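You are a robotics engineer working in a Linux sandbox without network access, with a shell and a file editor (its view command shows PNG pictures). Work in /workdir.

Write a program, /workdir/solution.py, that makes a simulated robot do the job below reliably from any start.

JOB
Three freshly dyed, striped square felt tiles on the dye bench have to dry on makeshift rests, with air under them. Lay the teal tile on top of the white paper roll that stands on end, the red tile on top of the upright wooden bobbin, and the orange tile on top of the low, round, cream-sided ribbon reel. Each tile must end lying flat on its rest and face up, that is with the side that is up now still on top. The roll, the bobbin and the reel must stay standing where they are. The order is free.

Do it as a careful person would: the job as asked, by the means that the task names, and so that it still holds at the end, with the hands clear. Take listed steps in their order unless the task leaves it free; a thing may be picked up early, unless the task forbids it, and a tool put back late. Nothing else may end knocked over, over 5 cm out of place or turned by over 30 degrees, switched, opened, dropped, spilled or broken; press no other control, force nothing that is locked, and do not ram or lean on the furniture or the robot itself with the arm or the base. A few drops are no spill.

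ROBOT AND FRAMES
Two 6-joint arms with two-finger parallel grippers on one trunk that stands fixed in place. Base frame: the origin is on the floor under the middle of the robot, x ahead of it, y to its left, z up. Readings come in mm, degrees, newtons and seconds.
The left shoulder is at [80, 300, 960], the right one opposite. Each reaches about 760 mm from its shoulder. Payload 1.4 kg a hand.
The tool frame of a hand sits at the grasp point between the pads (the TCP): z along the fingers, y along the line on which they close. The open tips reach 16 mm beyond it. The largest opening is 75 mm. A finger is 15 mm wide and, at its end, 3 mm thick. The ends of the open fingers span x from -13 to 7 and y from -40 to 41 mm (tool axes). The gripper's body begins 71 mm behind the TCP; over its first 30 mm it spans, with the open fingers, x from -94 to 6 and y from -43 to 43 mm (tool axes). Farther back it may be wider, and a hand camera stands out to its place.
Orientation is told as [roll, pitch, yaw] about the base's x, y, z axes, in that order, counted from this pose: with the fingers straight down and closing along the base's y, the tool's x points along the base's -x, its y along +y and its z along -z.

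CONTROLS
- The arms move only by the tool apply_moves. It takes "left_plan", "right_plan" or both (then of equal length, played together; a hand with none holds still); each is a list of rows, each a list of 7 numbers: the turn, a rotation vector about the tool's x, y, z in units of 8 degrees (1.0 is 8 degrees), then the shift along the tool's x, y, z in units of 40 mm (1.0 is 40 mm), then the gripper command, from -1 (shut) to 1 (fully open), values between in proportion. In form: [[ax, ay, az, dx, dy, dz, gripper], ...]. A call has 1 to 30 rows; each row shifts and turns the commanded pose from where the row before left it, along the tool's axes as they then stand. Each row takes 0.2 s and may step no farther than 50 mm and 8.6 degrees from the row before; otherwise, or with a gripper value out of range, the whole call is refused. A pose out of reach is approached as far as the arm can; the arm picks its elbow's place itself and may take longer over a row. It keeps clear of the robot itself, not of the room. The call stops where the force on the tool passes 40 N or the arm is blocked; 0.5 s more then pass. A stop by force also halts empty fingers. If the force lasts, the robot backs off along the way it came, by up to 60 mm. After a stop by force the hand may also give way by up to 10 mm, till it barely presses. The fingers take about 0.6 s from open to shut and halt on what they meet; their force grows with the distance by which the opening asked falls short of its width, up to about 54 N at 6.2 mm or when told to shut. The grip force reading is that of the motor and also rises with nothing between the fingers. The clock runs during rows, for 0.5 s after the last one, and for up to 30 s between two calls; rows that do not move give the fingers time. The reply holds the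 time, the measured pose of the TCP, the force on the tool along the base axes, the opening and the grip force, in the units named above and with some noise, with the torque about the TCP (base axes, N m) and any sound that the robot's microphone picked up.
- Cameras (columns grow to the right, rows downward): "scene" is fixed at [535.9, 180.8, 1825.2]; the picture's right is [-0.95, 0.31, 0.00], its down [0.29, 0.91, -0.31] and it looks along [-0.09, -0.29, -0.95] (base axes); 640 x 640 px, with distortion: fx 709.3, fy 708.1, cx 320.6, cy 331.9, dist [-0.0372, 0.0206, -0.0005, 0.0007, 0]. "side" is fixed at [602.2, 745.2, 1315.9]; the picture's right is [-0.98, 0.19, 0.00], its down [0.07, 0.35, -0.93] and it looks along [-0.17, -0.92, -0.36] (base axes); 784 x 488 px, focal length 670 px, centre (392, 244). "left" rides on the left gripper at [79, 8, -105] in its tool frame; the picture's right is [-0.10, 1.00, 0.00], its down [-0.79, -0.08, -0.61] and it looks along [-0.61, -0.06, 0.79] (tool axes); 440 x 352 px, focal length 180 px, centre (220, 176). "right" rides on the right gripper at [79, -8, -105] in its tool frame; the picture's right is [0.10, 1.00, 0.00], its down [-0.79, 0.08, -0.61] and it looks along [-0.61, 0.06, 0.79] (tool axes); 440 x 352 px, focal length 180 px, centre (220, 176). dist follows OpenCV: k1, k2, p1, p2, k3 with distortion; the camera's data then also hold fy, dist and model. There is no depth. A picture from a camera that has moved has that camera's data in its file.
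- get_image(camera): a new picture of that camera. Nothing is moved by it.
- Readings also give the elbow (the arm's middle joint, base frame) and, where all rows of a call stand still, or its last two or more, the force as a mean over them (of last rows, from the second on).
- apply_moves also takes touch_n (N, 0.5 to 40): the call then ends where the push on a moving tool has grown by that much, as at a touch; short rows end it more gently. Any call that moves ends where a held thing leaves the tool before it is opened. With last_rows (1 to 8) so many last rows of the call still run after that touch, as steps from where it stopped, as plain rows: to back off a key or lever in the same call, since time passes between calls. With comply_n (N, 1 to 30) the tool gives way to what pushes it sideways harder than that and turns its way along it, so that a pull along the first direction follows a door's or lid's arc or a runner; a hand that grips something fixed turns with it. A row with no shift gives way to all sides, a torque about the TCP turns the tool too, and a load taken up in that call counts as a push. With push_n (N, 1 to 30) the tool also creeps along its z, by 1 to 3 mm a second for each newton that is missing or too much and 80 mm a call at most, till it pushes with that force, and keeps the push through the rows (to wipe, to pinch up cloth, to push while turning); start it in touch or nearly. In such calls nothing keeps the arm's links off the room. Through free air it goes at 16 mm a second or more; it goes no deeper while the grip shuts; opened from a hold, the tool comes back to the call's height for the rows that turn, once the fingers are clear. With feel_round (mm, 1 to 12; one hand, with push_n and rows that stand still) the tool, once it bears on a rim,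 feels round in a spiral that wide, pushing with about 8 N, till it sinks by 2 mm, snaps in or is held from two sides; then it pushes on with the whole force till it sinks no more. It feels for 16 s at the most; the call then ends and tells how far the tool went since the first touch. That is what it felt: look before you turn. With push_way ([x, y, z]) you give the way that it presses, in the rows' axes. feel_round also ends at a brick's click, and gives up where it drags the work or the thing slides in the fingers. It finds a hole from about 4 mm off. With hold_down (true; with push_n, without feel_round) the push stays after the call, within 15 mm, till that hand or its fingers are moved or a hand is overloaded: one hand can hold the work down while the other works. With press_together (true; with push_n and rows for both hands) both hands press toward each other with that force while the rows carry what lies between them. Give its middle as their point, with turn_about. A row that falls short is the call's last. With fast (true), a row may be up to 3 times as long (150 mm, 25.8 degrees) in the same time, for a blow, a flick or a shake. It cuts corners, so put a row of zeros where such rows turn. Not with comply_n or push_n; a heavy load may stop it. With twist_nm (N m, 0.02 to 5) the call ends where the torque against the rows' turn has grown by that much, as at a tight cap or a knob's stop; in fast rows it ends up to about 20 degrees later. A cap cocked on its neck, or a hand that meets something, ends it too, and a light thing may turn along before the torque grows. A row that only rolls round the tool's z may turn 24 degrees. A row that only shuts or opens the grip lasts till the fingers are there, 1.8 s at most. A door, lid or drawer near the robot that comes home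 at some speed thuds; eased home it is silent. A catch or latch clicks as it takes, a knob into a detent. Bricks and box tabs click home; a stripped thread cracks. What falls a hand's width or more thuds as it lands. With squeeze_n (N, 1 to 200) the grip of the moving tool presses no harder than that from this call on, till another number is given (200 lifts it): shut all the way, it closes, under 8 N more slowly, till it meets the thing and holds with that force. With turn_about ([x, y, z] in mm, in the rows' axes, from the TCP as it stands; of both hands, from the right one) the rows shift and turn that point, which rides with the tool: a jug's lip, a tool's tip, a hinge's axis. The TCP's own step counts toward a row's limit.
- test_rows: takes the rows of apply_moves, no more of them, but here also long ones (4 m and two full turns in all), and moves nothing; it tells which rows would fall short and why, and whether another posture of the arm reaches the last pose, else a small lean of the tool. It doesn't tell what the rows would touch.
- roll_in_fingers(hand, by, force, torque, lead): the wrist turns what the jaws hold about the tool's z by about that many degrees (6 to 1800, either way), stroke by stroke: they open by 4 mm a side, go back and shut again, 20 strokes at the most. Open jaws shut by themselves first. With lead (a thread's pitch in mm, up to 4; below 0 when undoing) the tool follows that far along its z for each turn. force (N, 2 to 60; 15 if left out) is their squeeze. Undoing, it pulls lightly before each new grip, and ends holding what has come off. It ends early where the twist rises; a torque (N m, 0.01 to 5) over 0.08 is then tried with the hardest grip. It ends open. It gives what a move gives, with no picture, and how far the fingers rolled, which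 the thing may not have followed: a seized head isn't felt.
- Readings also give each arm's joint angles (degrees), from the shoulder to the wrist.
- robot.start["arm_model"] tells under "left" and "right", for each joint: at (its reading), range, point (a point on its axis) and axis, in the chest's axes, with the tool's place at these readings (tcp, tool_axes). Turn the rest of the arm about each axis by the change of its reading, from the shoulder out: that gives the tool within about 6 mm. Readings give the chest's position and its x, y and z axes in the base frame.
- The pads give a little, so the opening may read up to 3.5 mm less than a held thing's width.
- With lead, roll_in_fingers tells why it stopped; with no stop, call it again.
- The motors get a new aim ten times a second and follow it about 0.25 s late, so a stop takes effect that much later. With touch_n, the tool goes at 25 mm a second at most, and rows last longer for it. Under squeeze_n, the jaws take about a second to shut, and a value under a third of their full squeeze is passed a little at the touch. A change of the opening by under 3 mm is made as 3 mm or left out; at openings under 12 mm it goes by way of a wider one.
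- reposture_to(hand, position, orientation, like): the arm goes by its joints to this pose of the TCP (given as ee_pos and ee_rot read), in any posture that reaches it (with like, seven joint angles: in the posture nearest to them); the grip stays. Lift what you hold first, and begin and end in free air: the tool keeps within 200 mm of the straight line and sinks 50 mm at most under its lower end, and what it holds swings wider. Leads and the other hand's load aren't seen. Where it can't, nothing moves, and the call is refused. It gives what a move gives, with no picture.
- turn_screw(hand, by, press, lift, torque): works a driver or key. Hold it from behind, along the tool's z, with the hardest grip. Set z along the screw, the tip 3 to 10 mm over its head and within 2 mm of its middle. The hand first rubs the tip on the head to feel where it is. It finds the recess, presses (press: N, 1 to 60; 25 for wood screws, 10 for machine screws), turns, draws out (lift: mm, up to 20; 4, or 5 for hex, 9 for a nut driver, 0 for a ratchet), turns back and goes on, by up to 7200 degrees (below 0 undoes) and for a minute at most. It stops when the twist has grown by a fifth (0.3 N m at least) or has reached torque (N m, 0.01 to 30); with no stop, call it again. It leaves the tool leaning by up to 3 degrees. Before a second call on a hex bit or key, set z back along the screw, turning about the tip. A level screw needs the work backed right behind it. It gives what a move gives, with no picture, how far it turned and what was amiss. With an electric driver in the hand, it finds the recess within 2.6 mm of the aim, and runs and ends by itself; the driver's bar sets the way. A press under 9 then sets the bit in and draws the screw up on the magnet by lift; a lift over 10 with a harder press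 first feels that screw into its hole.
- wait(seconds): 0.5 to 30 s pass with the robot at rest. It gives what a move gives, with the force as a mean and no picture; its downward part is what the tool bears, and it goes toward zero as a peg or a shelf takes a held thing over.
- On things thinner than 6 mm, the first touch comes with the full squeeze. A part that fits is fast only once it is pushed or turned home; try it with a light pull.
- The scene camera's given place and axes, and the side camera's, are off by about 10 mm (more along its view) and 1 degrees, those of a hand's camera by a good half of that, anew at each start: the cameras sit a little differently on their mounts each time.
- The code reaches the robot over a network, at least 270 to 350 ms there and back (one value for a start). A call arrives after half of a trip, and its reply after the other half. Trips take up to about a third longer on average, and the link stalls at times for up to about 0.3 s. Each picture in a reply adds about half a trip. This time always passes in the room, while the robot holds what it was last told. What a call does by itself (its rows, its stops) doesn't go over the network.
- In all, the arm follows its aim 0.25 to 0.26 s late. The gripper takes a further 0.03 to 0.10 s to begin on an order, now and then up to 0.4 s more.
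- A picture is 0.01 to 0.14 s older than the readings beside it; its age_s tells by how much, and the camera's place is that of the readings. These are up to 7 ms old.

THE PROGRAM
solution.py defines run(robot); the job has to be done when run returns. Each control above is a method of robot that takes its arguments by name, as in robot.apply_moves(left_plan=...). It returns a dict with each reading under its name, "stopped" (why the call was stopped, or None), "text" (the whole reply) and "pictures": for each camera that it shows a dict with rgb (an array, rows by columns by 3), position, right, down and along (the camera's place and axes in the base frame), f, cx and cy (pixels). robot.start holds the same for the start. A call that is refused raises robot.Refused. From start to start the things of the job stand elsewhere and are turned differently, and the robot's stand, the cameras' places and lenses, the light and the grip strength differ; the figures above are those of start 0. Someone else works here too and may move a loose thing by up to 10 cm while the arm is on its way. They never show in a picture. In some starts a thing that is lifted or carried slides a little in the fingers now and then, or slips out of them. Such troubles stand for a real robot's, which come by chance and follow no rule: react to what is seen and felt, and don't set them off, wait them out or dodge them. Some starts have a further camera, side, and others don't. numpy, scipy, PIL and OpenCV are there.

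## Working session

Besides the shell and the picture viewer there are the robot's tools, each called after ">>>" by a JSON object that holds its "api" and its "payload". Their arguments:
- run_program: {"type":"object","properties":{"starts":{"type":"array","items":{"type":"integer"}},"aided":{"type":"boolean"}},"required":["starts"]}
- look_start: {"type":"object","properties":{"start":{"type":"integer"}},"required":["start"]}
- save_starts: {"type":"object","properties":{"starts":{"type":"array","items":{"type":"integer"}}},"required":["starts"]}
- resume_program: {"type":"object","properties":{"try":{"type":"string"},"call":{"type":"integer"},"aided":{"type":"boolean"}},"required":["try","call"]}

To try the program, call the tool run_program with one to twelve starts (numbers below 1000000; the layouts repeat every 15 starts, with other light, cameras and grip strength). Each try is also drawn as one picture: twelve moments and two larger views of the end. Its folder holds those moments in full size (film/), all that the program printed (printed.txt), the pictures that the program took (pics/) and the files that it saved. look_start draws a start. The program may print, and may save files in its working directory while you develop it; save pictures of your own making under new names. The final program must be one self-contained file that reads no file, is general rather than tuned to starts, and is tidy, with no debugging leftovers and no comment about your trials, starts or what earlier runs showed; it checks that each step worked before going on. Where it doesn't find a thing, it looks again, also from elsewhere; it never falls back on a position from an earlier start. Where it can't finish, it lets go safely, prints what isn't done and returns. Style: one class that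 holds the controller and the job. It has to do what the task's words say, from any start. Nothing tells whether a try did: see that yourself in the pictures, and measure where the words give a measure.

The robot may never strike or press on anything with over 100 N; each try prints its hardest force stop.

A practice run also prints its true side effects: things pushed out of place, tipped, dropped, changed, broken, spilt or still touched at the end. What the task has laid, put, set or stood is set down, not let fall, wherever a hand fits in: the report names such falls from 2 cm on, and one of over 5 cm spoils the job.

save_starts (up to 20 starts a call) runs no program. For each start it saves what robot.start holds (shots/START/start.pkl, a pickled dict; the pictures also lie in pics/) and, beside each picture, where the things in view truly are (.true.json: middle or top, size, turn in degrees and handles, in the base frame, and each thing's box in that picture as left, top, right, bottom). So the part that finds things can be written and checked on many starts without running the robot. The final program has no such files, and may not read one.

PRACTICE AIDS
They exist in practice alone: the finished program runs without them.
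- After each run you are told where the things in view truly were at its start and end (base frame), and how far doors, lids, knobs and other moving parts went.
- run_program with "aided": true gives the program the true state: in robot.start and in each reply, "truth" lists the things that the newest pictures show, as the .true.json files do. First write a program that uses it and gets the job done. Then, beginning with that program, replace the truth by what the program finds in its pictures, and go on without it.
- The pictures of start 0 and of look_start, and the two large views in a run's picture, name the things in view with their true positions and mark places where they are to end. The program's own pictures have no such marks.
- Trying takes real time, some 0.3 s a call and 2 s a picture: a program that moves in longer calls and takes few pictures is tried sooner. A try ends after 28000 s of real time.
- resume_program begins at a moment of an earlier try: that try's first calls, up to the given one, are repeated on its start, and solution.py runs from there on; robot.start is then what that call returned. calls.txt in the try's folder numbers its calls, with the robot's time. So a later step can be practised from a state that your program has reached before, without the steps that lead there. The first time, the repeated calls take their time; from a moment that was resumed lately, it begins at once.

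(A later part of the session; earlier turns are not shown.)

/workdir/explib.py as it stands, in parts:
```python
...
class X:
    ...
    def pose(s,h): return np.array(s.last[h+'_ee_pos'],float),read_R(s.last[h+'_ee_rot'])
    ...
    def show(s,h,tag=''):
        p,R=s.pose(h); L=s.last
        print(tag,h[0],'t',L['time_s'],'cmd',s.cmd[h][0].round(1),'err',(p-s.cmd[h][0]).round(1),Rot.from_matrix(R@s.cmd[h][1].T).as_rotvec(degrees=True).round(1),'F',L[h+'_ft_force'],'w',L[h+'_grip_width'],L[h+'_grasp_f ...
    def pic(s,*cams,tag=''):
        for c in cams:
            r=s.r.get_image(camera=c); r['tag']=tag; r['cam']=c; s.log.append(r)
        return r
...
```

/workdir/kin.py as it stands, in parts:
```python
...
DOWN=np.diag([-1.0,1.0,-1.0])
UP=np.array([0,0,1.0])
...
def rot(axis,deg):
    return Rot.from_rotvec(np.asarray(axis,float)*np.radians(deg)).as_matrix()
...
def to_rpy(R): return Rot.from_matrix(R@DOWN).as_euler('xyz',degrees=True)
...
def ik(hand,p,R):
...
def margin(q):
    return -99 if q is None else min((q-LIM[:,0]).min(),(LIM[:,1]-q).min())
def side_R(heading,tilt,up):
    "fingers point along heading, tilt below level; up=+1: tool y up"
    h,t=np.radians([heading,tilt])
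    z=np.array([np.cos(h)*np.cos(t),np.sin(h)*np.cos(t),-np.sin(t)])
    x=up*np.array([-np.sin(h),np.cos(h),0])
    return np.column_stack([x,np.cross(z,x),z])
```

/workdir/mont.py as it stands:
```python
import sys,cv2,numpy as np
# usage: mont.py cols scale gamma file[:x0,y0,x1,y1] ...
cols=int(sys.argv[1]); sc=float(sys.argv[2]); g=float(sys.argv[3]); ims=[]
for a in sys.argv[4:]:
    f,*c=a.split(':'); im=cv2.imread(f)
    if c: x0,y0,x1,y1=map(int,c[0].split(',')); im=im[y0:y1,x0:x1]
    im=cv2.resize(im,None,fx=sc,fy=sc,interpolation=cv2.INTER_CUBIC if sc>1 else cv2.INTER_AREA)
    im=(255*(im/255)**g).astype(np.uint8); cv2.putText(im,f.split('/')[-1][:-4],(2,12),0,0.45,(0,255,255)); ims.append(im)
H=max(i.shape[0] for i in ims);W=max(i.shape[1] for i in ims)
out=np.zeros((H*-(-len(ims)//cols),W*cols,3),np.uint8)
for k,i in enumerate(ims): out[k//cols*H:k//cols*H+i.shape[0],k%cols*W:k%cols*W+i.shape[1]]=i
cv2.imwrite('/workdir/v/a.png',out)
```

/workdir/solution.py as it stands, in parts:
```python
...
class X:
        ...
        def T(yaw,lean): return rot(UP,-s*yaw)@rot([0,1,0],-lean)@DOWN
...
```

```bash
cd /workdir; cat > e3.py <<'EOF'
import sys
def run(robot):
    sys.stdout=open('dbg.txt','w',buffering=1)
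    x=X(robot); h='right'; E=np.array([6,3,-6.])
    def tr(*cams):
        r=x.pic(*cams,'scene'); T=r['truth']; T=T['things'] if isinstance(T,dict) else T
        t=[a for a in T if a['name']=='felted coaster'][1]; e=[a for a in T if a['name']=='ribbon reel']
        print('     tile',t['centre'],t['yaw'],t['tilt'],t['foot_top_z'],[a['centre'] for a in e]); return np.array(t['centre']),t['yaw']
    def go(p,R=None,**k): x.go(h,np.array(p)-E,R,**k)
    go([305,-300,1000],DOWN)
    go([380,-150,1030],rot(UP,25)@rot([0,1,0],-35)@DOWN)
    R=side_R(35,50,1); z=R[:,2]
    tip=np.array([447,-53,886.])
    go(tip-16*z+[0,0,100],R,g=-1)
    go(tip-16*z+[0,0,20],R); tr(h)
    go(tip-16*z+[0,0,2],R,step=6); 
    go(tip-16*z+[0,0,-4],R,step=6); 
    go(tip-16*z+[0,0,-10],R,step=6); tr(h,'side')
    go(tip-16*z+[-20,0,-10],R,step=6); tr()
    go(tip-16*z+[-42,0,-10],R,step=6); tr(h)
    go(tip-16*z+[-42,0,30],R,step=10); c,yaw=tr()
    a=np.radians(yaw-45); d=np.array([np.cos(a),np.sin(a),0]); g=c+66*d
    R=side_R(42,19,1); f=np.array([np.cos(np.radians(42)),np.sin(np.radians(42)),0])
    print(g,ik(h,g,R),ik(h,g-45*f,R))
    if c[0]>402: return
    go(g-45*f+[0,0,60],R,g=0.2); tr(h)
    go(g-45*f+[0,0,0],R); tr(h,'side')
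    go(g,R,step=10); tr(h,'side')
    go(g,R,g=-0.45); tr()
    go(g+3*f+[0,0,25],R,step=8); tr(h,'side')
    go(g+8*f+[0,0,45],R,step=8); tr()
    go(g+8*f+[0,0,45],R,g=-1); tr(h,'side')
    go(g+20*f+[0,0,90],R,step=15); c,yaw=tr(h,'side')
    off=c-x.pose(h)[0]; print(off)
    p=np.array([594,90,909+14])-off+E
    go(p+[0,0,25],R,step=25); tr(h,'side')
    go(p+[0,0,3],R,step=8); tr(h,'side')
    go(p+[0,0,3],R,g=-0.55); tr()
    go(p+[0,0,-15],R,step=6); tr(h,'side')
    go(p+[0,0,-25],R,step=6); tr(h,'side')
    go(p+[0,0,-25]-20*f,R,step=6); tr(h,'side')
    go(p+[0,0,-25]-45*f,R,step=6); tr(h,'side')
    for k in range(1,6): go(p+[0,0,-25-6*k]-45*f,R,step=6)
    tr(h,'side')
    go(p+[0,0,60]-45*f,R)
EOF
cat kin.py explib.py e3.py > solution.py
```

```text
(no output)
```

>>> {"api": "run_program", "payload": {"starts": [0], "aided": true}}

```text
start 0: the program ran to its end; ended at 21 s after 19 calls; force stops 0; side effects: none; picture: runs/006_start0/film.png
truly, at the start (base frame, mm): felted coaster middle [450.0, -217.0, 883.0], turned -99.0 degrees; spare till roll middle [693.0, -109.0, 905.0], turned 25.0 degrees; felted coaster middle [437.0, -53.0, 883.0], turned -100.0 degrees; wooden bobbin middle [613.0, -121.0, 915.0], turned -160.0 degrees; felted coaster middle [443.0, 116.0, 883.0], turned 133.0 degrees; ribbon reel middle [594.0, 90.0, 893.0], turned -145.0 degrees; wool skein middle [460.0, 450.0, 900.0], turned 90.0 degrees; wool skein middle [525.0, 450.0, 900.0], turned 90.0 degrees; sponge middle [470.0, -550.0, 896.0]; indigo vat start key middle [606.0, 275.0, 929.0], slid to -0.0 (shut 0.0, open 6.0); dye bench undyed drawer middle [580.0, 300.0, 743.0], slid to 0.0 (shut 0.0, open 328.0); indigo vat power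 switch middle [605.0, 470.0, 929.0], turned to -12.0 degrees (shut -12.0, open 12.0); drying cabinet door middle [587.0, -425.0, 1093.0], turned to 0.0 degrees (shut 0.0, open 105.0); dye bench indigo drawer middle [580.0, 300.0, 618.0], slid to 0.0 (shut 0.0, open 328.0); indigo vat middle [720.0, 370.0, 965.0], turned -90.0 degrees
truly, at the end (base frame, mm): felted coaster middle [450.0, -217.0, 883.0], turned -99.0 degrees; spare till roll middle [693.0, -109.0, 905.0], turned 25.0 degrees; felted coaster middle [420.0, -51.0, 883.0], turned -100.0 degrees; wooden bobbin middle [613.0, -121.0, 915.0], turned -160.0 degrees; felted coaster middle [443.0, 116.0, 883.0], turned 133.0 degrees; ribbon reel middle [594.0, 90.0, 893.0], turned -145.0 degrees; wool skein middle [460.0, 450.0, 900.0], turned 90.0 degrees; wool skein middle [525.0, 450.0, 900.0], turned 90.0 degrees; indigo vat start key middle [606.0, 275.0, 929.0], slid to -0.0 (shut 0.0, open 6.0); dye bench undyed drawer middle [580.0, 300.0, 743.0], slid to 0.0 (shut 0.0, open 328.0); indigo vat power switch middle [605.0, 470.0, 929.0], turned to -12.0 degrees (shut -12.0, open 12.0); dye bench indigo drawer middle [580.0, 300.0, 618.0], slid to 0.0 (shut 0.0, open 328.0); mordant cup middle [790.0, -70.0, 925.0], turned 90.0 degrees; indigo vat middle [720.0, 370.0, 965.0], turned -90.0 degrees; drying cabinet door middle [587.0, -425.0, 1093.0], turned to 0.0 degrees (shut 0.0, open 105.0)
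truly, parts that move: indigo vat start key slides from 0 (shut) to 6 (open) mm: -0 at the start, -0 to -0 on the way, -0 at the end; dye bench undyed drawer slides from 0 (shut) to 328 (open) mm: 0 at the start, 0 to 0 on the way, 0 at the end; indigo vat power switch turns from -12 (shut) to 12 (open) degrees: -12 at the start, -12 to -12 on the way, -12 at the end; drying cabinet door turns from 0 (shut) to 105 (open) degrees: 0 at the start, 0 to 0 on the way, 0 at the end; dye bench indigo drawer slides from 0 (shut) to 328 (open) mm: 0 at the start, 0 to 0 on the way, 0 at the end
```

```bash
cd /workdir; d=$(ls -dt runs/*|head -1); echo $d; cat $d/dbg.txt | sed 's/stop None \[\]//'
```

```text
runs/006_start0
 r t 1.5 cmd [ 299. -303. 1006.] err [-0.6  0.  -4.2] [-0.1  0.8  0.1] F [-3.7, 1.4, -2.8] w 74.9 0.0 
 r t 3.7 cmd [ 374. -153. 1036.] err [ 0.4  0.1 -2.2] [ 0.2  0.8 -0.2] F [1.7, -0.4, 0.5] w 74.9 0.1 
 r t 7.0 cmd [ 432.6  -61.9 1004.3] err [ 0.9 -1.8  4.9] [ 0.  -0.7  0.1] F [0.5, -1.7, 1.8] w 0.0 38.7 
 r t 8.2 cmd [432.6 -61.9 924.3] err [ 2.1 -0.2  5.6] [ 0.1 -0.5  0. ] F [3.5, -0.4, 1.2] w 0.0 39.3 
     tile [437.0, -53.0, 883.0] -100.0 0 [880.0, 886.0] [[594.0, 90.0, 893.0]]
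 r t 10.6 cmd [432.6 -61.9 906.3] err [ 0.9 -0.8  4.9] [ 0.  -0.4  0. ] F [-0.2, -0.4, 1.3] w 0.0 38.8 
 r t 11.6 cmd [432.6 -61.9 900.3] err [ 1.5 -0.9  4.4] [ 0.  -0.4 -0.1] F [-0.6, -0.4, 3.5] w 0.0 38.9 
 r t 12.6 cmd [432.6 -61.9 894.3] err [ 2.7 -1.   6.5] [ 0.2 -0.7 -0.1] F [-1.0, 0.9, 3.4] w 0.0 38.7 
     tile [437.0, -53.0, 883.0] -100.0 0 [880.0, 886.0] [[594.0, 90.0, 893.0]]
 r t 15.7 cmd [412.6 -61.9 894.3] err [9.7 1.2 6.7] [ 0.9 -1.7 -0.4] F [4.8, -0.4, -0.5] w 0.0 38.8 
     tile [431.0, -52.0, 883.0] -100.0 0 [880.0, 886.0] [[594.0, 90.0, 893.0]]
 r t 17.8 cmd [390.6 -61.9 894.3] err [8.7 2.1 6.6] [ 1.  -1.6 -0.3] F [2.8, 0.4, -1.2] w 0.0 39.1 
     tile [421.0, -51.0, 883.0] -100.0 0 [880.0, 886.0] [[594.0, 90.0, 893.0]]
 r t 20.4 cmd [390.6 -61.9 934.3] err [-2.6 -1.6 -6.7] [-0.2  0.8  0. ] F [0.3, -1.1, -3.8] w 0.0 38.6 
     tile [420.0, -51.0, 883.0] -100.0 0 [880.0, 886.0] [[594.0, 90.0, 893.0]]
[365.93596508 -88.8560448  883.        ] [ 18.51749732  19.14281585 162.11065987 -70.67637869  67.86687679
  81.94932528] [ 13.10099957  15.38892146 171.28299423 -75.20196904  62.81030005
  79.81179581]
```

```bash
cd /workdir; python3 - <<'EOF'
s=open('e3.py').read()
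a=s.index("    go(tip-16*z+[0,0,2]"); b=s.index("    a=np.radians(yaw-45)")
s=s[:a]+'''    c,yaw=tr()
    for depth,d in ((18,[40,0,0]),(18,[-40,0,0]),(30,[40,0,0]),(30,[-40,0,0])):
        t=c+[10,0,3]-16*z; print('depth',depth,d)
        go(t+[0,0,20],R); go(t+[0,0,-depth],R,step=8); go(t+[0,0,-depth]+d,R,step=6); tr(); go(t+[0,0,25]+d,R,step=8); c,yaw=tr()
    for n,d in ((3,[40,0,0]),(6,[-40,0,0]),(4,None)):
        if d is None: d=np.array([395,-53,883])-c
        t=c+[10,0,3]-16*z; print('push',n,d)
        go(t+[0,0,20],R); go(t+[0,0,-5],R,step=8); way=[float(v) for v in R.T@-UP]
        go(t+[0,0,-5]+d,R,step=6,push_n=n,push_way=way); print([l for l in x.last['text'].split('\\n') if not l.startswith(('left_','right_','chest'))]); tr(); go(t+[0,0,-5]+d,R); go(t+[0,0,45]+d,R,step=8); c,yaw=tr()
        x.last=robot.reposture_to(hand=h,position=list(map(float,x.cmd[h][0])),orientation=list(map(float,to_rpy(R)))); x.show(h,'repost')
'''+s[b:]
s=s.replace('c[0]>402','c[0]>406')
open('e3.py','w').write(s)
EOF
cat kin.py explib.py e3.py > solution.py
```

```text
(no output)
```

>>> {"api": "run_program", "payload": {"starts": [0], "aided": true}}

```text
start 0: the program ran to its end; ended at 77 s after 55 calls; force stops 0; side effects: none; picture: runs/007_start0/film.png
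truly, at the start (base frame, mm): felted coaster middle [450.0, -217.0, 883.0], turned -99.0 degrees; spare till roll middle [693.0, -109.0, 905.0], turned 25.0 degrees; felted coaster middle [437.0, -53.0, 883.0], turned -100.0 degrees; wooden bobbin middle [613.0, -121.0, 915.0], turned -160.0 degrees; felted coaster middle [443.0, 116.0, 883.0], turned 133.0 degrees; ribbon reel middle [594.0, 90.0, 893.0], turned -145.0 degrees; wool skein middle [460.0, 450.0, 900.0], turned 90.0 degrees; wool skein middle [525.0, 450.0, 900.0], turned 90.0 degrees; sponge middle [470.0, -550.0, 896.0]; indigo vat start key middle [606.0, 275.0, 929.0], slid to -0.0 (shut 0.0, open 6.0); dye bench undyed drawer middle [580.0, 300.0, 743.0], slid to 0.0 (shut 0.0, open 328.0); indigo vat power switch middle [605.0, 470.0, 929.0], turned to -12.0 degrees (shut -12.0, open 12.0); drying cabinet door middle [587.0, -425.0, 1093.0], turned to 0.0 degrees (shut 0.0, open 105.0); dye bench indigo drawer middle [580.0, 300.0, 618.0], slid to 0.0 (shut 0.0, open 328.0); indigo vat middle [720.0, 370.0, 965.0], turned -90.0 degrees
truly, at the end (base frame, mm): felted coaster middle [450.0, -217.0, 883.0], turned -99.0 degrees; spare till roll middle [693.0, -109.0, 905.0], turned 25.0 degrees; felted coaster middle [492.0, -38.0, 883.0], turned -100.0 degrees; wooden bobbin middle [613.0, -121.0, 915.0], turned -160.0 degrees; felted coaster middle [443.0, 116.0, 883.0], turned 133.0 degrees; ribbon reel middle [594.0, 90.0, 893.0], turned -145.0 degrees; wool skein middle [460.0, 450.0, 900.0], turned 90.0 degrees; wool skein middle [525.0, 450.0, 900.0], turned 90.0 degrees; indigo vat start key middle [606.0, 275.0, 929.0], slid to -0.0 (shut 0.0, open 6.0); dye bench undyed drawer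 middle [580.0, 300.0, 743.0], slid to 0.0 (shut 0.0, open 328.0); indigo vat power switch middle [605.0, 470.0, 929.0], turned to -12.0 degrees (shut -12.0, open 12.0); dye bench indigo drawer middle [580.0, 300.0, 618.0], slid to 0.0 (shut 0.0, open 328.0); mordant cup middle [790.0, -70.0, 925.0], turned 90.0 degrees; indigo vat middle [720.0, 370.0, 965.0], turned -90.0 degrees; drying cabinet door middle [587.0, -425.0, 1093.0], turned to 0.0 degrees (shut 0.0, open 105.0)
truly, parts that move: indigo vat start key slides from 0 (shut) to 6 (open) mm: -0 at the start, -0 to -0 on the way, -0 at the end; dye bench undyed drawer slides from 0 (shut) to 328 (open) mm: 0 at the start, 0 to 0 on the way, 0 at the end; indigo vat power switch turns from -12 (shut) to 12 (open) degrees: -12 at the start, -12 to -12 on the way, -12 at the end; drying cabinet door turns from 0 (shut) to 105 (open) degrees: 0 at the start, 0 to 0 on the way, 0 at the end; dye bench indigo drawer slides from 0 (shut) to 328 (open) mm: 0 at the start, 0 to 0 on the way, 0 at the end
```

```bash
cd /workdir; d=$(ls -dt runs/*|head -1); echo $d; cat $d/dbg.txt | sed 's/stop None \[\]//; s/ r t [0-9.]* cmd//; s/\.0\([],]\)/\1/g; s/  */ /g'
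```

```text
runs/007_start0
 [ 299. -303. 1006.] err [-0.6 0. -4.2] [-0.1 0.8 0.1] F [-3.7, 1.4, -2.8] w 74.9 0.0 
 [ 374. -153. 1036.] err [ 0.4 0.1 -2.2] [ 0.2 0.8 -0.2] F [1.7, -0.4, 0.5] w 74.9 0.1 
 [ 432.6 -61.9 1004.3] err [ 0.9 -1.8 4.9] [ 0. -0.7 0.1] F [0.5, -1.7, 1.8] w 0.0 38.7 
 [432.6 -61.9 924.3] err [ 2.1 -0.2 5.6] [ 0.1 -0.5 0. ] F [3.5, -0.4, 1.2] w 0.0 39.3 
 tile [488, -65, 883] -100.0 0 [880, 886] [[594, 90, 893]]
 tile [488, -65, 883] -100.0 0 [880, 886] [[594, 90, 893]]
depth 18 [40, 0, 0]
 [483.6 -73.9 924.3] err [-1.8 0.1 2.9] [ 0. -0.4 -0.1] F [-6.2, -1.2, -1.2] w 0.0 38.8 
 [483.6 -73.9 886.3] err [ 4.3 2.5 14.1] [ 0.8 -1.5 0.1] F [0.5, 0.6, 4] w 0.0 38.9 
 [523.6 -73.9 886.3] err [-0.6 6.8 13.4] [ 1.8 -1.3 0.9] F [-6.1, -0.4, 2.6] w 0.0 38.7 
 tile [511, -55, 883] -100.0 0 [880, 886] [[594, 90, 893]]
 [523.6 -73.9 929.3] err [-3.2 2.4 -9.2] [0.1 1.2 0.4] F [-0.3, 0.6, -2.1] w 0.0 38.8 
 tile [510, -56, 883] -100.0 0 [880, 886] [[594, 90, 893]]
depth 18 [-40, 0, 0]
 [505.6 -64.9 924.3] err [ 1.2 -1.9 -4.8] [-0.2 0.7 0.1] F [6.9, 1.3, -0.4] w 0.0 39.2 
 [505.6 -64.9 886.3] err [ 4.1 0.1 14.3] [ 0.8 -1.4 0.2] F [0.3, -1.3, 2.6] w 0.0 39.2 
 [465.6 -64.9 886.3] err [15. 1.6 13.9] [ 1.7 -3.1 -0.7] F [5.1, 1.5, 1] w 0.0 38.9 
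 tile [493, -53, 883] -100.0 0 [880, 886] [[594, 90, 893]]
 [465.6 -64.9 929.3] err [-1.8 -2.6 -8. ] [-0.1 1. -0.3] F [-1.8, -2.1, -3.3] w 0.0 38.9 
 tile [488, -54, 883] -100.0 0 [880, 886] [[594, 90, 893]]
depth 30 [40, 0, 0]
 [483.6 -62.9 924.3] err [-1.6 0.1 3.4] [ 0.1 -0.4 -0.1] F [-5.7, 0, 1.1] w 0.0 39.0 
 [483.6 -62.9 874.3] err [ 8.1 6.1 24.9] [ 1.9 -3.2 0.4] F [-2.6, -0.4, 6.6] w 0.0 39.2 
 [523.6 -62.9 874.3] err [ 0.7 12.6 24.6] [ 3.3 -2.5 1.9] F [-7.1, -1.2, 3.3] w 0.0 38.3 
 tile [523, -39, 883] -98.0 0 [880, 886] [[594, 90, 893]]
 [523.6 -62.9 929.3] err [-3.2 2.6 -9.3] [0.1 1.2 0.3] F [0.2, 0.8, -1.7] w 0.0 38.8 
 tile [522, -43, 883] -98.0 0 [880, 886] [[594, 90, 893]]
depth 30 [-40, 0, 0]
 [517.6 -51.9 924.3] err [ 1.9 -1.7 -4.5] [-0.1 0.7 0.1] F [5.4, 1.3, 1] w 0.0 38.4 
 [517.6 -51.9 874.3] err [ 8.3 3.7 25. ] [ 1.6 -3. 0.4] F [-1.4, -1.5, 5.7] w 0.0 39.1 
 [477.6 -51.9 874.3] err [19.9 6.5 25.2] [ 3.1 -4.9 -0.5] F [4.5, 0.9, 2.6] w 0.0 39.1 
 tile [523, -39, 883] -98.0 0 [880, 886] [[594, 90, 893]]
 [477.6 -51.9 929.3] err [-0.7 -1. -7.5] [ 0.1 1.1 -0.2] F [-0.1, 0.1, -2.4] w 0.0 38.9 
 tile [513, -43, 883] -98.0 0 [880, 886] [[594, 90, 893]]
push 3 [40, 0, 0]
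 [508.6 -51.9 924.3] err [-1.1 2.3 6. ] [ 0.3 -0.6 0. ] F [-6.6, -2, 0.1] w 0.0 38.8 
 [508.6 -51.9 899.3] err [1.1 2.2 6.6] [ 0.1 -0.4 0. ] F [0.1, 0.4, 1.9] w 0.0 39.3 
 [548.6 -51.9 899.3] err [0.3 7. 0.9] [ 1.8 -1.4 0.9] F [-6.8, -1.9, 0.5] w 0.0 38.9 
['time_s: 48.2', "right joints allow a turn about the tool's z of: [30, -200]"]
 tile [532, -35, 883] -98.0 0 [880, 886] [[594, 90, 893]]
 [548.6 -51.9 899.3] err [0.3 7. 1. ] [ 1.8 -1.4 0.9] F [-5.7, -1.1, 3.3] w 0.0 38.5 
 [548.6 -51.9 949.3] err [ -3.3 2.3 -24.6] [-0. 1.2 0.3] F [0.2, 0.2, -2.2] w 0.0 38.9 
 tile [531, -36, 883] -98.0 0 [880, 886] [[594, 90, 893]]
repost [548.6 -51.9 949.3] err [ -2. 2.8 -10.1] [-0.1 1.3 0.3] F [-1.3, -0.8, -2.8] w 0.0 38.3 
push 6 [-40, 0, 0]
 [526.6 -44.9 924.3] err [ 1. -2.1 -5.7] [-0.3 0.9 0.1] F [8.1, 2.2, 0.3] w 0.0 38.7 
 [526.6 -44.9 899.3] err [ 1.8 -0.1 8.7] [ 0.3 -0.6 0.2] F [-0.3, -0.6, 2.2] w 0.0 38.8 
 [486.6 -44.9 899.3] err [20.4 1.9 0.7] [ 2.3 -4.6 -1.1] F [5, 0.9, 0.9] w 0.0 38.4 
['time_s: 58.3', "right joints allow a turn about the tool's z of: [30, -200]"]
 tile [519, -33, 883] -99.0 0 [880, 886] [[594, 90, 893]]
 [486.6 -44.9 899.3] err [20.3 1.9 0.6] [ 2.3 -4.6 -1.1] F [5, 0.8, 3] w 0.0 39.2 
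 [486.6 -44.9 949.3] err [ -0.5 -2.9 -29.1] [-0.2 1. -0.4] F [0.8, -0.7, -2.9] w 0.0 38.7 
 tile [510, -34, 883] -99.0 0 [880, 886] [[594, 90, 893]]
repost [486.6 -44.9 949.3] err [ 0.5 -2.3 -7.6] [-0.3 0.9 -0.4] F [-0.6, -0.8, -2.2] w 0.0 39.0 
push 4 [-115. -19. 0.]
 [505.6 -42.9 924.3] err [-3.5 -0.1 1.7] [-0.1 0.2 -0.1] F [-7.6, -2.4, -0.3] w 0.0 38.9 
 [505.6 -42.9 899.3] err [0.7 1.5 6.9] [ 0.1 -0.4 -0.1] F [-0.4, -0.2, 2.5] w 0.0 39.1 
 [390.6 -61.9 899.3] err [45.6 16.2 -3.4] [ 7.1 -11.6 -1.9] F [5, -0.3, 5] w 0.0 38.7 
['time_s: 71.0', "right joints allow a turn about the tool's z of: [30, -210]"]
 tile [492, -38, 883] -100.0 0 [880, 886] [[594, 90, 893]]
 [390.6 -61.9 899.3] err [45.4 16.2 -3.6] [ 7.2 -11.5 -1.8] F [4.2, 0.8, 6.4] w 0.0 38.5 
 [390.6 -61.9 949.3] err [ 7.7 2.9 -54.4] [ 1.7 -1.5 -0.4] F [0.5, 0.4, -2.8] w 0.0 39.1 
 tile [492, -38, 883] -100.0 0 [880, 886] [[594, 90, 893]]
repost [390.6 -61.9 949.3] err [-0.1 -0.9 -4.4] [ 0.2 0.8 -0.2] F [0.6, -0.6, -2.7] w 0.0 39.3 
[437.93596508 -75.8560448 883. ] [ 16.52385189 26.3790821 144.85852582 -60.36002203 66.00223959
 81.18245725] [ 12.30412742 21.89642569 154.35169856 -64.62543748 62.06911027
 79.48168429]
```

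```bash
cd /workdir; cat > e4.py <<'EOF'
import sys
def run(robot):
    sys.stdout=open('dbg.txt','w',buffering=1)
    x=X(robot); h='left'; E=np.array([-2,-1,-2.]); x.show=lambda *a:None
    def tr(*cams):
        r=x.pic(*cams,'scene'); T=r['truth']; T=T['things'] if isinstance(T,dict) else T
        t=[a for a in T if a['name']=='felted coaster'][2]
        return np.array(t['centre']),t['yaw']
    def go(p,R=None,**k):
        if R is not None: assert margin(ik(h,np.array(p)-E,R))>0,(p,ik(h,np.array(p)-E,R))
        x.go(h,np.array(p)-E,R,**k); return x.pose(h)[0]
    go([305,300,960],DOWN); go([380,200,950],DOWN,g=-1)
    for lean,roll,g,depth in ((5,0,-1,14),(15,0,-1,14),(30,0,-1,14),(30,0,-1,25),(45,0,-1,16),(30,0,-.2,16),(15,0,-.2,16),(5,90,-1,14),(15,90,-1,14),(25,90,-1,14),(15,-90,-1,14),(25,-45,-1,14)):
        R=rot(UP,-25)@rot([0,1,0],-lean)@DOWN@rot(UP,roll); z=R[:,2]
        for d in ([-35,0,0],[35,0,0]):
            c,yaw=tr()
            if d[0]<0 and c[0]<428: continue
            if d[0]>0: d=np.array([445,125,883])-c
            t=c+[5,0,3]-16*z
            try:
                go(t+[0,0,40],R,g=g); c,yaw=tr(); t=c+[5,0,3]-16*z; go(t+[0,0,20],R)
                p0=go(t+[0,0,-depth],R,step=8); F=x.last[h+'_ft_force']; c0,_=tr(); p1=go(t+[0,0,-depth]+d,R,step=6); c1,_=tr(h); go(t+[0,0,30]+d,R,step=12); c2,y2=tr()
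                print(lean,roll,g,depth,'d',d[:2],'z',(p0+E-t)[2].round(1),(p1+E-t)[2].round(1),'F',F[2],'press',(c0-c)[:2],'hand',(p1-p0)[:2].round(),'tile',(c1-c0)[:2],'total',(c2-c)[:2],y2-yaw)
            except AssertionError as e: print('unreach',lean,roll); go(x.cmd[h][0]+E+[0,0,30 if x.cmd[h][0][2]<915 else 0])
EOF
cat kin.py explib.py e4.py > solution.py
```

```text
(no output)
```

>>> {"api": "run_program", "payload": {"starts": [0], "aided": true}}

```text
start 0: the program ran to its end; ended at 262 s after 266 calls; force stops 0; side effects: none; picture: runs/008_start0/film.png
truly, at the start (base frame, mm): felted coaster middle [450.0, -217.0, 883.0], turned -99.0 degrees; spare till roll middle [693.0, -109.0, 905.0], turned 25.0 degrees; felted coaster middle [437.0, -53.0, 883.0], turned -100.0 degrees; wooden bobbin middle [613.0, -121.0, 915.0], turned -160.0 degrees; felted coaster middle [443.0, 116.0, 883.0], turned 133.0 degrees; ribbon reel middle [594.0, 90.0, 893.0], turned -145.0 degrees; wool skein middle [460.0, 450.0, 900.0], turned 90.0 degrees; wool skein middle [525.0, 450.0, 900.0], turned 90.0 degrees; sponge middle [470.0, -550.0, 896.0]; indigo vat start key middle [606.0, 275.0, 929.0], slid to -0.0 (shut 0.0, open 6.0); dye bench undyed drawer middle [580.0, 300.0, 743.0], slid to 0.0 (shut 0.0, open 328.0); indigo vat power switch middle [605.0, 470.0, 929.0], turned to -12.0 degrees (shut -12.0, open 12.0); drying cabinet door middle [587.0, -425.0, 1093.0], turned to 0.0 degrees (shut 0.0, open 105.0); dye bench indigo drawer middle [580.0, 300.0, 618.0], slid to 0.0 (shut 0.0, open 328.0); indigo vat middle [720.0, 370.0, 965.0], turned -90.0 degrees
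truly, at the end (base frame, mm): felted coaster middle [450.0, -217.0, 883.0], turned -99.0 degrees; spare till roll middle [693.0, -109.0, 905.0], turned 25.0 degrees; felted coaster middle [437.0, -53.0, 883.0], turned -100.0 degrees; wooden bobbin middle [613.0, -121.0, 915.0], turned -160.0 degrees; felted coaster middle [434.0, 116.0, 883.0], turned 130.0 degrees; ribbon reel middle [594.0, 90.0, 893.0], turned -145.0 degrees; indigo vat start key middle [606.0, 275.0, 929.0], slid to -0.0 (shut 0.0, open 6.0); dye bench undyed drawer middle [580.0, 300.0, 743.0], slid to 0.0 (shut 0.0, open 328.0); sponge middle [470.0, -550.0, 896.0]; wool skein middle [525.0, 450.0, 900.0], turned 90.0 degrees; drying cabinet door middle [587.0, -425.0, 1093.0], turned to 0.0 degrees (shut 0.0, open 105.0); indigo vat middle [720.0, 370.0, 965.0], turned -90.0 degrees; dye bench indigo drawer middle [580.0, 300.0, 618.0], slid to 0.0 (shut 0.0, open 328.0); indigo vat power switch middle [605.0, 470.0, 929.0], turned to -12.0 degrees (shut -12.0, open 12.0); mordant cup middle [790.0, -70.0, 925.0], turned 90.0 degrees; indigo vat lid middle [749.0, 370.0, 1057.0], turned to -0.0 degrees (shut 0.0, open 95.0)
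truly, parts that move: indigo vat start key slides from 0 (shut) to 6 (open) mm: -0 at the start, -0 to -0 on the way, -0 at the end; dye bench undyed drawer slides from 0 (shut) to 328 (open) mm: 0 at the start, 0 to 0 on the way, 0 at the end; indigo vat power switch turns from -12 (shut) to 12 (open) degrees: -12 at the start, -12 to -12 on the way, -12 at the end; drying cabinet door turns from 0 (shut) to 105 (open) degrees: 0 at the start, 0 to 0 on the way, 0 at the end; dye bench indigo drawer slides from 0 (shut) to 328 (open) mm: 0 at the start, 0 to 0 on the way, 0 at the end; indigo vat lid turns from 0 (shut) to 95 (open) degrees: -0 at the start, -0 to -0 on the way, -0 at the end
```

```bash
cd /workdir; d=$(ls -dt runs/*|head -1); echo $d; cat $d/dbg.txt | sed 's/stop None \[\]//; s/ r t [0-9.]* cmd//; s/\.0\([],]\)/\1/g; s/  */ /g'
```

```text
runs/008_start0
5 0 -1 14 d [-35, 0] z -2.7 -2.3 F 5.3 press [0. 0.] hand [-12. -2.] tile [-7. -1.] total [-9. -1.] 0.0
5 0 -1 14 d [11. 10.] z -3.0 -2.4 F 3.8 press [0. 0.] hand [3. 3.] tile [1. 2.] total [2. 2.] 0.0
15 0 -1 14 d [-35, 0] z -1.9 -1.4 F 7.5 press [0. 0.] hand [-12. -2.] tile [-8. -1.] total [-12. -1.] 0.0
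15 0 -1 14 d [21. 9.] z -1.9 -1.9 F 6.4 press [0. 0.] hand [8. 4.] tile [6. 2.] total [7. 3.] 0.0
30 0 -1 14 d [-35, 0] z -0.2 0.6 F 7.3 press [ 0. -1.] hand [-15. -3.] tile [-10. -2.] total [-16. -2.] 1.0
30 0 -1 14 d [30. 8.] z -0.4 -0.1 F 8.5 press [1. 0.] hand [23. 1.] tile [21. -1.] total [22. -1.] -1.0
30 0 -1 25 d [-35, 0] z -1.3 -0.6 F 11.6 press [1. 0.] hand [-4. -1.] tile [0. 0.] total [-11. 0.] 0.0
30 0 -1 25 d [19. 9.] z -1.4 -1.2 F 13.9 press [0. 0.] hand [13. -0.] tile [12. -2.] total [14. -1.] 0.0
45 0 -1 16 d [-35, 0] z 2.0 1.9 F 5.2 press [ 1. -1.] hand [-30. -3.] tile [0. 0.] total [ 0. -1.] 0.0
45 0 -1 16 d [ 5. 11.] z 2.0 2.2 F 4.3 press [2. 0.] hand [ 6. 10.] tile [0. 0.] total [1. 0.] 0.0
30 0 -0.2 16 d [-35, 0] z -0.2 0.8 F 9.8 press [ 1. -1.] hand [-11. -3.] tile [-7. -2.] total [-13. -2.] -1.0
30 0 -0.2 16 d [17. 13.] z -0.2 -0.4 F 10.1 press [0. 0.] hand [10. 4.] tile [8. 1.] total [9. 2.] 0.0
15 0 -0.2 16 d [-35, 0] z -2.0 -0.7 F 9.4 press [0. 0.] hand [-8. -2.] tile [-4. -2.] total [-10. -1.] 0.0
15 0 -0.2 16 d [18. 12.] z -1.3 -2.0 F 7.2 press [0. 0.] hand [5. 3.] tile [3. 1.] total [4. 2.] -1.0
5 90 -1 14 d [-35, 0] z -4.7 -4.7 F 5.4 press [0. 0.] hand [-17. -2.] tile [-12. -1.] total [-16. 1.] 0.0
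5 90 -1 14 d [30. 9.] z -4.6 -4.9 F 3.8 press [0. 0.] hand [23. 7.] tile [18. 5.] total [19. 5.] 0.0
15 90 -1 14 d [-35, 0] z -4.3 -4.4 F 4.3 press [0. 0.] hand [-20. -2.] tile [-13. -1.] total [-16. 0.] 0.0
15 90 -1 14 d [27. 4.] z -4.6 -4.5 F 4.0 press [0. 0.] hand [22. 2.] tile [19. 2.] total [19. 2.] 0.0
25 90 -1 14 d [-35, 0] z -3.7 -3.6 F 5.9 press [ 2. -1.] hand [-22. -2.] tile [-15. -1.] total [-17. -1.] 0.0
25 90 -1 14 d [25. 3.] z -3.9 -4.0 F 3.2 press [2. 0.] hand [24. 1.] tile [21. 0.] total [23. 0.] 0.0
15 -90 -1 14 d [-35, 0] z -1.3 -1.0 F 7.2 press [0. 0.] hand [-12. -3.] tile [-7. -1.] total [-14. 0.] 0.0
15 -90 -1 14 d [16. 3.] z -1.5 -1.6 F 6.6 press [1. 0.] hand [5. 0.] tile [ 3. -1.] total [ 6. -1.] -1.0
25 -45 -1 14 d [-35, 0] z -0.1 0.3 F 8.3 press [ 0. -1.] hand [-12. -3.] tile [-8. -3.] total [-14. -3.] 1.0
25 -45 -1 14 d [24. 7.] z -0.3 -0.4 F 9.1 press [0. 0.] hand [13. -0.] tile [11. -2.] total [13. -2.] -1.0
```

```bash
cd /workdir; cat > e5.py <<'EOF'
import sys
def run(robot):
    sys.stdout=open('dbg.txt','w',buffering=1)
    x=X(robot); h='left'; E=np.array([-2,-1,-2.])
    def tr(*cams):
        r=x.pic(*cams,'scene'); T=r['truth']; T=T['things'] if isinstance(T,dict) else T
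        t=[a for a in T if a['name']=='felted coaster'][2]; e=[a for a in T if a['name']=='ribbon reel']
        print('     tile',t['centre'],t['yaw'],t['tilt'],t['foot_top_z'],[a['centre'] for a in e]); return np.array(t['centre']),t['yaw']
    def go(p,R=None,**k): x.go(h,np.array(p)-E,R,**k); return x.pose(h)[0]+E
    x.go('right',[305,-300,1000],DOWN); x.go('right',[400,-200,1020],rot(UP,25)@rot([0,1,0],-35)@DOWN); x.go('right',[500,-70,990],side_R(50,10,-1))
    go([305,300,960],DOWN); go([380,200,950],DOWN,g=-1)
    R=rot(UP,-25)@rot([0,1,0],-20)@DOWN; z=R[:,2]
    c,yaw=tr(); t=c+[12,0,3]-16*z; go(t+[0,0,30],R)
    c,yaw=tr(); t=c+[12,0,3]-16*z; go(t+[0,0,20],R); p=t+[0,0,-11]; p0=go(p,step=8)
    for k in range(6):
        if c[0]<397: break
        p=p+[394-c[0],0,0]; p1=go(p,step=6); c,yaw=tr()
    p[:2]=p1[:2]+[3,0]; go(p,step=10); go(p+[0,0,60],step=15); c,yaw=tr()
    a=np.radians(yaw+45); d=np.array([np.cos(a),np.sin(a),0]); g=c+66*d
    E=np.array([-1,2.6,-5]); R=side_R(0,22,1); f=np.array([1.,0,0])
    print(g,ik(h,g,R),ik(h,g-35*f,R))
    go([420,110,1020],side_R(-10,50,1),g=0.2)
    go(g-35*f+[0,0,70],R); 
    go(g-35*f+[0,0,0],R); tr(h,'right')
    go(g,R,step=10); tr(h,'right')
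    go(g,R,g=-0.4); tr(h,'right')
    go(g+3*f+[0,0,30],R,step=8); tr(h,'right')
    go(g+10*f+[0,0,60],R,step=8); tr()
    go(g+10*f+[0,0,60],R,g=-1); tr(h,'right')
    go(g+40*f+[0,0,90],R,step=15); c,yaw=tr()
    off=c-x.pose(h)[0]; print(off)
    p=np.array([594,90,909+17])-off+E
    go(p+[0,0,25],R,step=25); c,yaw=tr(h,'right'); p[:2]+=[594,90]-c[:2]
    go(p+[0,0,0],R,step=8); tr(h,'right')
    go(p+[0,0,0],R,g=-0.6); tr(h,'right')
    go(p+[0,0,-15],R,step=6); tr()
    go(p+[0,0,-30],R,step=6); tr(h,'right')
    go(p+[0,0,-30]-15*f,R,step=6); tr(h,'right')
    go(p+[0,0,-30]-50*f,R,step=6); tr(h,'right')
    for k in range(1,7): go(p+[0,0,-30-8*k]-50*f,R,step=6)
    tr(h,'right')
    go(p+[0,0,0]-50*f,side_R(0,10,1))
    for k in range(1,7): go(p+[0,0,-20-8*k]-50*f,step=6)
    tr(h,'right')
    go(p+[0,0,60]-50*f,R)
EOF
cat kin.py explib.py e5.py > solution.py
```

```text
(no output)
```

>>> {"api": "run_program", "payload": {"starts": [0], "aided": true}}

```text
start 0: the program ran to its end; ended at 97 s after 94 calls; force stops 1, the hardest at 55 N; side effects: stock mug rug tipped; stock mug rug on the floor; stock mug rug was dropped, not set down; picture: runs/009_start0/film.png
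truly, at the start (base frame, mm): felted coaster middle [450.0, -217.0, 883.0], turned -99.0 degrees; spare till roll middle [693.0, -109.0, 905.0], turned 25.0 degrees; felted coaster middle [437.0, -53.0, 883.0], turned -100.0 degrees; wooden bobbin middle [613.0, -121.0, 915.0], turned -160.0 degrees; felted coaster middle [443.0, 116.0, 883.0], turned 133.0 degrees; ribbon reel middle [594.0, 90.0, 893.0], turned -145.0 degrees; wool skein middle [460.0, 450.0, 900.0], turned 90.0 degrees; wool skein middle [525.0, 450.0, 900.0], turned 90.0 degrees; sponge middle [470.0, -550.0, 896.0]; indigo vat start key middle [606.0, 275.0, 929.0], slid to -0.0 (shut 0.0, open 6.0); dye bench undyed drawer middle [580.0, 300.0, 743.0], slid to 0.0 (shut 0.0, open 328.0); indigo vat power switch middle [605.0, 470.0, 929.0], turned to -12.0 degrees (shut -12.0, open 12.0); drying cabinet door middle [587.0, -425.0, 1093.0], turned to 0.0 degrees (shut 0.0, open 105.0); dye bench indigo drawer middle [580.0, 300.0, 618.0], slid to 0.0 (shut 0.0, open 328.0); indigo vat middle [720.0, 370.0, 965.0], turned -90.0 degrees
truly, at the end (base frame, mm): felted coaster middle [450.0, -217.0, 883.0], turned -99.0 degrees; spare till roll middle [693.0, -109.0, 905.0], turned 25.0 degrees; felted coaster middle [437.0, -53.0, 883.0], turned -100.0 degrees; wooden bobbin middle [613.0, -121.0, 915.0], turned -160.0 degrees; felted coaster middle [226.0, 183.0, 29.0], turned 105.0 degrees; ribbon reel middle [594.0, 90.0, 893.0], turned -145.0 degrees; mordant cup middle [790.0, -70.0, 925.0], turned 90.0 degrees; white dye cup middle [820.0, -190.0, 918.0], turned 90.0 degrees; indigo vat start key middle [606.0, 275.0, 929.0], slid to -0.0 (shut 0.0, open 6.0); dye tongs middle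 [930.0, 74.0, 1215.0], turned -90.0 degrees; drying cabinet door middle [587.0, -425.0, 1093.0], turned to 0.0 degrees (shut 0.0, open 105.0); measuring jug middle [860.0, 50.0, 952.0], turned 180.0 degrees; indigo vat lid middle [749.0, 370.0, 1057.0], turned to -0.0 degrees (shut 0.0, open 95.0); teaspoon middle [920.0, -150.0, 887.0], turned 90.0 degrees
truly, parts that move: indigo vat start key slides from 0 (shut) to 6 (open) mm: -0 at the start, -0 to -0 on the way, -0 at the end; dye bench undyed drawer slides from 0 (shut) to 328 (open) mm: 0 at the start, 0 to 0 on the way, 0 at the end; indigo vat power switch turns from -12 (shut) to 12 (open) degrees: -12 at the start, -12 to -12 on the way, -12 at the end; drying cabinet door turns from 0 (shut) to 105 (open) degrees: 0 at the start, 0 to 0 on the way, 0 at the end; dye bench indigo drawer slides from 0 (shut) to 328 (open) mm: 0 at the start, 0 to 0 on the way, 0 at the end; indigo vat lid turns from 0 (shut) to 95 (open) degrees: -0 at the start, -0 to -0 on the way, -0 at the end
```

```bash
cd /workdir; d=$(ls -dt runs/*|head -1); echo $d; cat $d/dbg.txt | sed 's/stop None \[\]//; s/ . t [0-9.]* cmd//; s/\.0\([],]\)/\1/g; s/  */ /g' | tail -n +8; cd $d/pics; python3 /workdir/mont.py 4 0.9 0.8 $(ls 0*_right.png | tail -n +2)
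```

```text
runs/009_start0
 tile [483, 158, 883] 134.0 0 [880, 886] [[594, 90, 893]]
 [492. 161.3 923. ] err [0.2 0.3 2.6] [ 0.1 -0.5 0.2] F [-7.9, 1.7, -1.4] w 0.0 39.5 
 [492. 161.3 892. ] err [ 1.4 -0. 10.4] [ 0.1 -0.7 0.2] F [3.2, -1.3, 3.2] w 0.0 38.7 
 [403. 161.3 892. ] err [21. -2.4 10.4] [-0.9 -4.8 0.2] F [6.6, -0.5, 2.7] w 0.0 38.5 
 tile [439, 158, 883] 134.0 0 [880, 886] [[594, 90, 893]]
 [358. 161.3 892. ] err [21.9 -4.3 10.4] [-1.1 -4.8 0.3] F [4.5, -0.5, 3.1] w 0.0 38.5 
 tile [404, 157, 883] 135.0 0 [880, 886] [[594, 90, 893]]
 [348. 161.3 892. ] err [ 6.9 -0.3 0.6] [ 0.1 -1.3 0.1] F [3, 0.1, 0.4] w 0.0 38.8 
 tile [231, 143, 49] 79.0 159 [23, 75] [[594, 90, 893]]
 [357.9 161. 892. ] err [-2. 0.5 -1.2] [ 0.2 -0.3 0.1] F [-3, 0.7, -0.2] w 0.0 38.7 
 [357.9 161. 952. ] err [-1.8 0.8 -6.6] [0.6 0.7 0.1] F [-2.8, -0.1, -3.4] w 0.0 39.0 
 tile [225, 182, 29] 105.0 158 [0, 59] [[594, 90, 893]]
[167.84232335 215. 29. ] None None
 [ 421. 107.4 1025. ] err [-0.2 0.5 -4.8] [0.3 0.8 0.4] F [2.4, -1.5, -0.6] w 44.7 0.1 
 [133.8 212.4 104. ] err [247.2 -84.2 803.6] [ 4.2 8. -2.3] F [-1.5, 2.1, 3.7] w 44.5 0.0 stop stopped in row 7 (left hand): the force on the tool passed its limit at 55 N (the readings are from after the stop); the commanded pose is now the measured one []
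 [133.8 212.4 34. ] err [250.2 -88.4 868.6] [-0.1 -4.7 3.3] F [-15.3, 1.4, 22.9] w 42.9 0.1 
 tile [226, 182, 29] 105.0 158 [0, 59] [[594, 90, 893]]
 [168.8 212.4 34. ] err [245.5 -97.9 868.5] [-0. -5.7 1.8] F [-18.8, -0.7, 21.1] w 43.2 0.1 
 tile [226, 182, 29] 105.0 158 [0, 59] [[594, 90, 893]]
 [168.8 212.4 34. ] err [ 246.7 -100.2 858.6] [ 0. -4.3 0.7] F [-14.3, -0.8, 17.4] w 20.8 0.0 
 tile [226, 182, 29] 105.0 158 [0, 59] [[594, 90, 893]]
 [171.8 212.4 64. ] err [ 249.4 -100.5 831.6] [ 0.1 1.1 -2.3] F [-8.4, -0.1, 7.9] w 21.3 0.0 
 tile [226, 182, 29] 105.0 158 [0, 59] [[594, 90, 893]]
 [178.8 212.4 94. ] err [ 247.8 -100.6 803.7] [ 1.6 6.2 -4.3] F [-2.6, -1.4, 2.7] w 21.8 0.0 
 tile [226, 182, 29] 105.0 158 [0, 59] [[594, 90, 893]]
 [178.8 212.4 94. ] err [245.5 -94.1 794.1] [ 2.3 8.6 -3.7] F [-0.1, -0.1, 1.8] w 0.0 41.7 
 tile [226, 182, 29] 105.0 158 [0, 59] [[594, 90, 893]]
 [208.8 212.4 124. ] err [245.8 -94.5 782.4] [ 2.4 9.7 -3.6] F [-3, 1.1, -0.8] w 0.0 41.3 
 tile [226, 183, 29] 105.0 158 [0, 59] [[594, 90, 893]]
[-228.6 65.1 -877.4]
 [ 822.6 24.9 1828.4] err [-226.5 39. -667.6] [ 2.2 9.3 -3.7] F [-3.1, 1.1, 0.1] w 0.0 41.2 
 tile [226, 183, 29] 105.0 158 [0, 59] [[594, 90, 893]]
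 [1190.6 -68.1 1803.4] err [-591. 133.2 -644.4] [ 2.5 9.3 -4. ] F [-2.9, 0.8, -0.2] w 0.0 41.3 
 tile [226, 183, 29] 105.0 158 [0, 59] [[594, 90, 893]]
 [1190.6 -68.1 1803.4] err [-591.1 133. -644.8] [ 2.5 9.4 -4. ] F [0.4, 0.7, 0.7] w 15.1 0.0 
 tile [226, 183, 29] 105.0 158 [0, 59] [[594, 90, 893]]
 [1190.6 -68.1 1788.4] err [-589.9 132.1 -659.8] [ 3.5 11.3 -3.9] F [7.6, -6.1, 3.9] w 15.1 0.2 
 tile [226, 183, 29] 105.0 158 [0, 59] [[594, 90, 893]]
 [1190.6 -68.1 1773.4] err [-592.6 133.3 -657.8] [ 3.5 11.2 -3.9] F [7.4, -5.3, 4.1] w 15.1 0.1 
 tile [226, 183, 29] 105.0 158 [0, 59] [[594, 90, 893]]
 [1175.6 -68.1 1773.4] err [-590.5 137. -654.8] [ 3.4 11.3 -4.1] F [6.7, -4.5, 1.9] w 15.1 0.1 
 tile [226, 183, 29] 105.0 158 [0, 59] [[594, 90, 893]]
 [1140.6 -68.1 1773.4] err [-590.2 137.7 -647. ] [ 3.3 11.2 -4.2] F [8.5, -6.1, 4] w 15.1 0.0 
 tile [226, 183, 29] 105.0 158 [0, 59] [[594, 90, 893]]
 [1140.6 -68.1 1765.4] err [-592.1 138.1 -646.8] [ 3.4 11.2 -4.2] F [9.5, -6.7, 5.4] w 15.1 0.0 
 [1140.6 -68.1 1757.4] err [-593.5 138.5 -646.8] [ 3.4 11.3 -4.2] F [5.3, -4.6, 3.2] w 15.1 0.1 
 [1140.6 -68.1 1749.4] err [-594.9 139.5 -645.3] [ 3.3 11.1 -4.2] F [3.9, -3.6, 3.1] w 15.1 0.0 
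 [1140.6 -68.1 1741.4] err [-595.5 139.5 -647. ] [ 3.3 11. -4.1] F [4.4, -2.2, 2.3] w 15.1 0.0 
 [1140.6 -68.1 1733.4] err [-597.4 140. -647.3] [ 3.4 11. -4.2] F [5.1, -3.8, 2] w 15.1 0.0 
 [1140.6 -68.1 1725.4] err [-599.3 140.8 -646.9] [ 3.4 11. -4.2] F [0.2, 0.3, 0.2] w 15.1 0.1 
 tile [226, 183, 29] 105.0 158 [0, 59] [[594, 90, 893]]
 [1140.6 -68.1 1803.4] err [-584.9 136.3 -653. ] [ 3.7 11.5 -4. ] F [-4, 2.9, -3.9] w 15.1 0.1 
 [1140.6 -68.1 1775.4] err [-589.4 137.5 -647.3] [ 3.3 10.9 -4.1] F [7.3, -4, 3] w 15.1 0.1 
 [1140.6 -68.1 1767.4] err [-591.1 138.3 -646.3] [ 3.3 10.8 -4.2] F [3.3, -2.7, 0.8] w 15.1 0.0 
 [1140.6 -68.1 1759.4] err [-592.8 139.4 -646.7] [ 3.3 10.9 -4.2] F [4.7, -2.3, 2.1] w 15.1 0.1 
 [1140.6 -68.1 1751.4] err [-593.7 139.5 -646. ] [ 3.3 10.8 -4.2] F [4.8, -3.6, 1.7] w 15.1 0.0 
 [1140.6 -68.1 1743.4] err [-594.4 140.2 -645.5] [ 3.3 10.8 -4.2] F [7, -4.4, 2.1] w 15.1 0.1 
 [1140.6 -68.1 1735.4] err [-596.5 139.3 -645.2] [ 3.4 10.9 -4.2] F [2.6, -3, 1.1] w 15.1 0.1 
 tile [226, 183, 29] 105.0 158 [0, 59] [[594, 90, 893]]
 [1140.6 -68.1 1863.4] err [-583.1 134.3 -654.7] [ 2.4 7. -4.2] F [-2.7, 1, -1.4] w 15.1 0.1 
```

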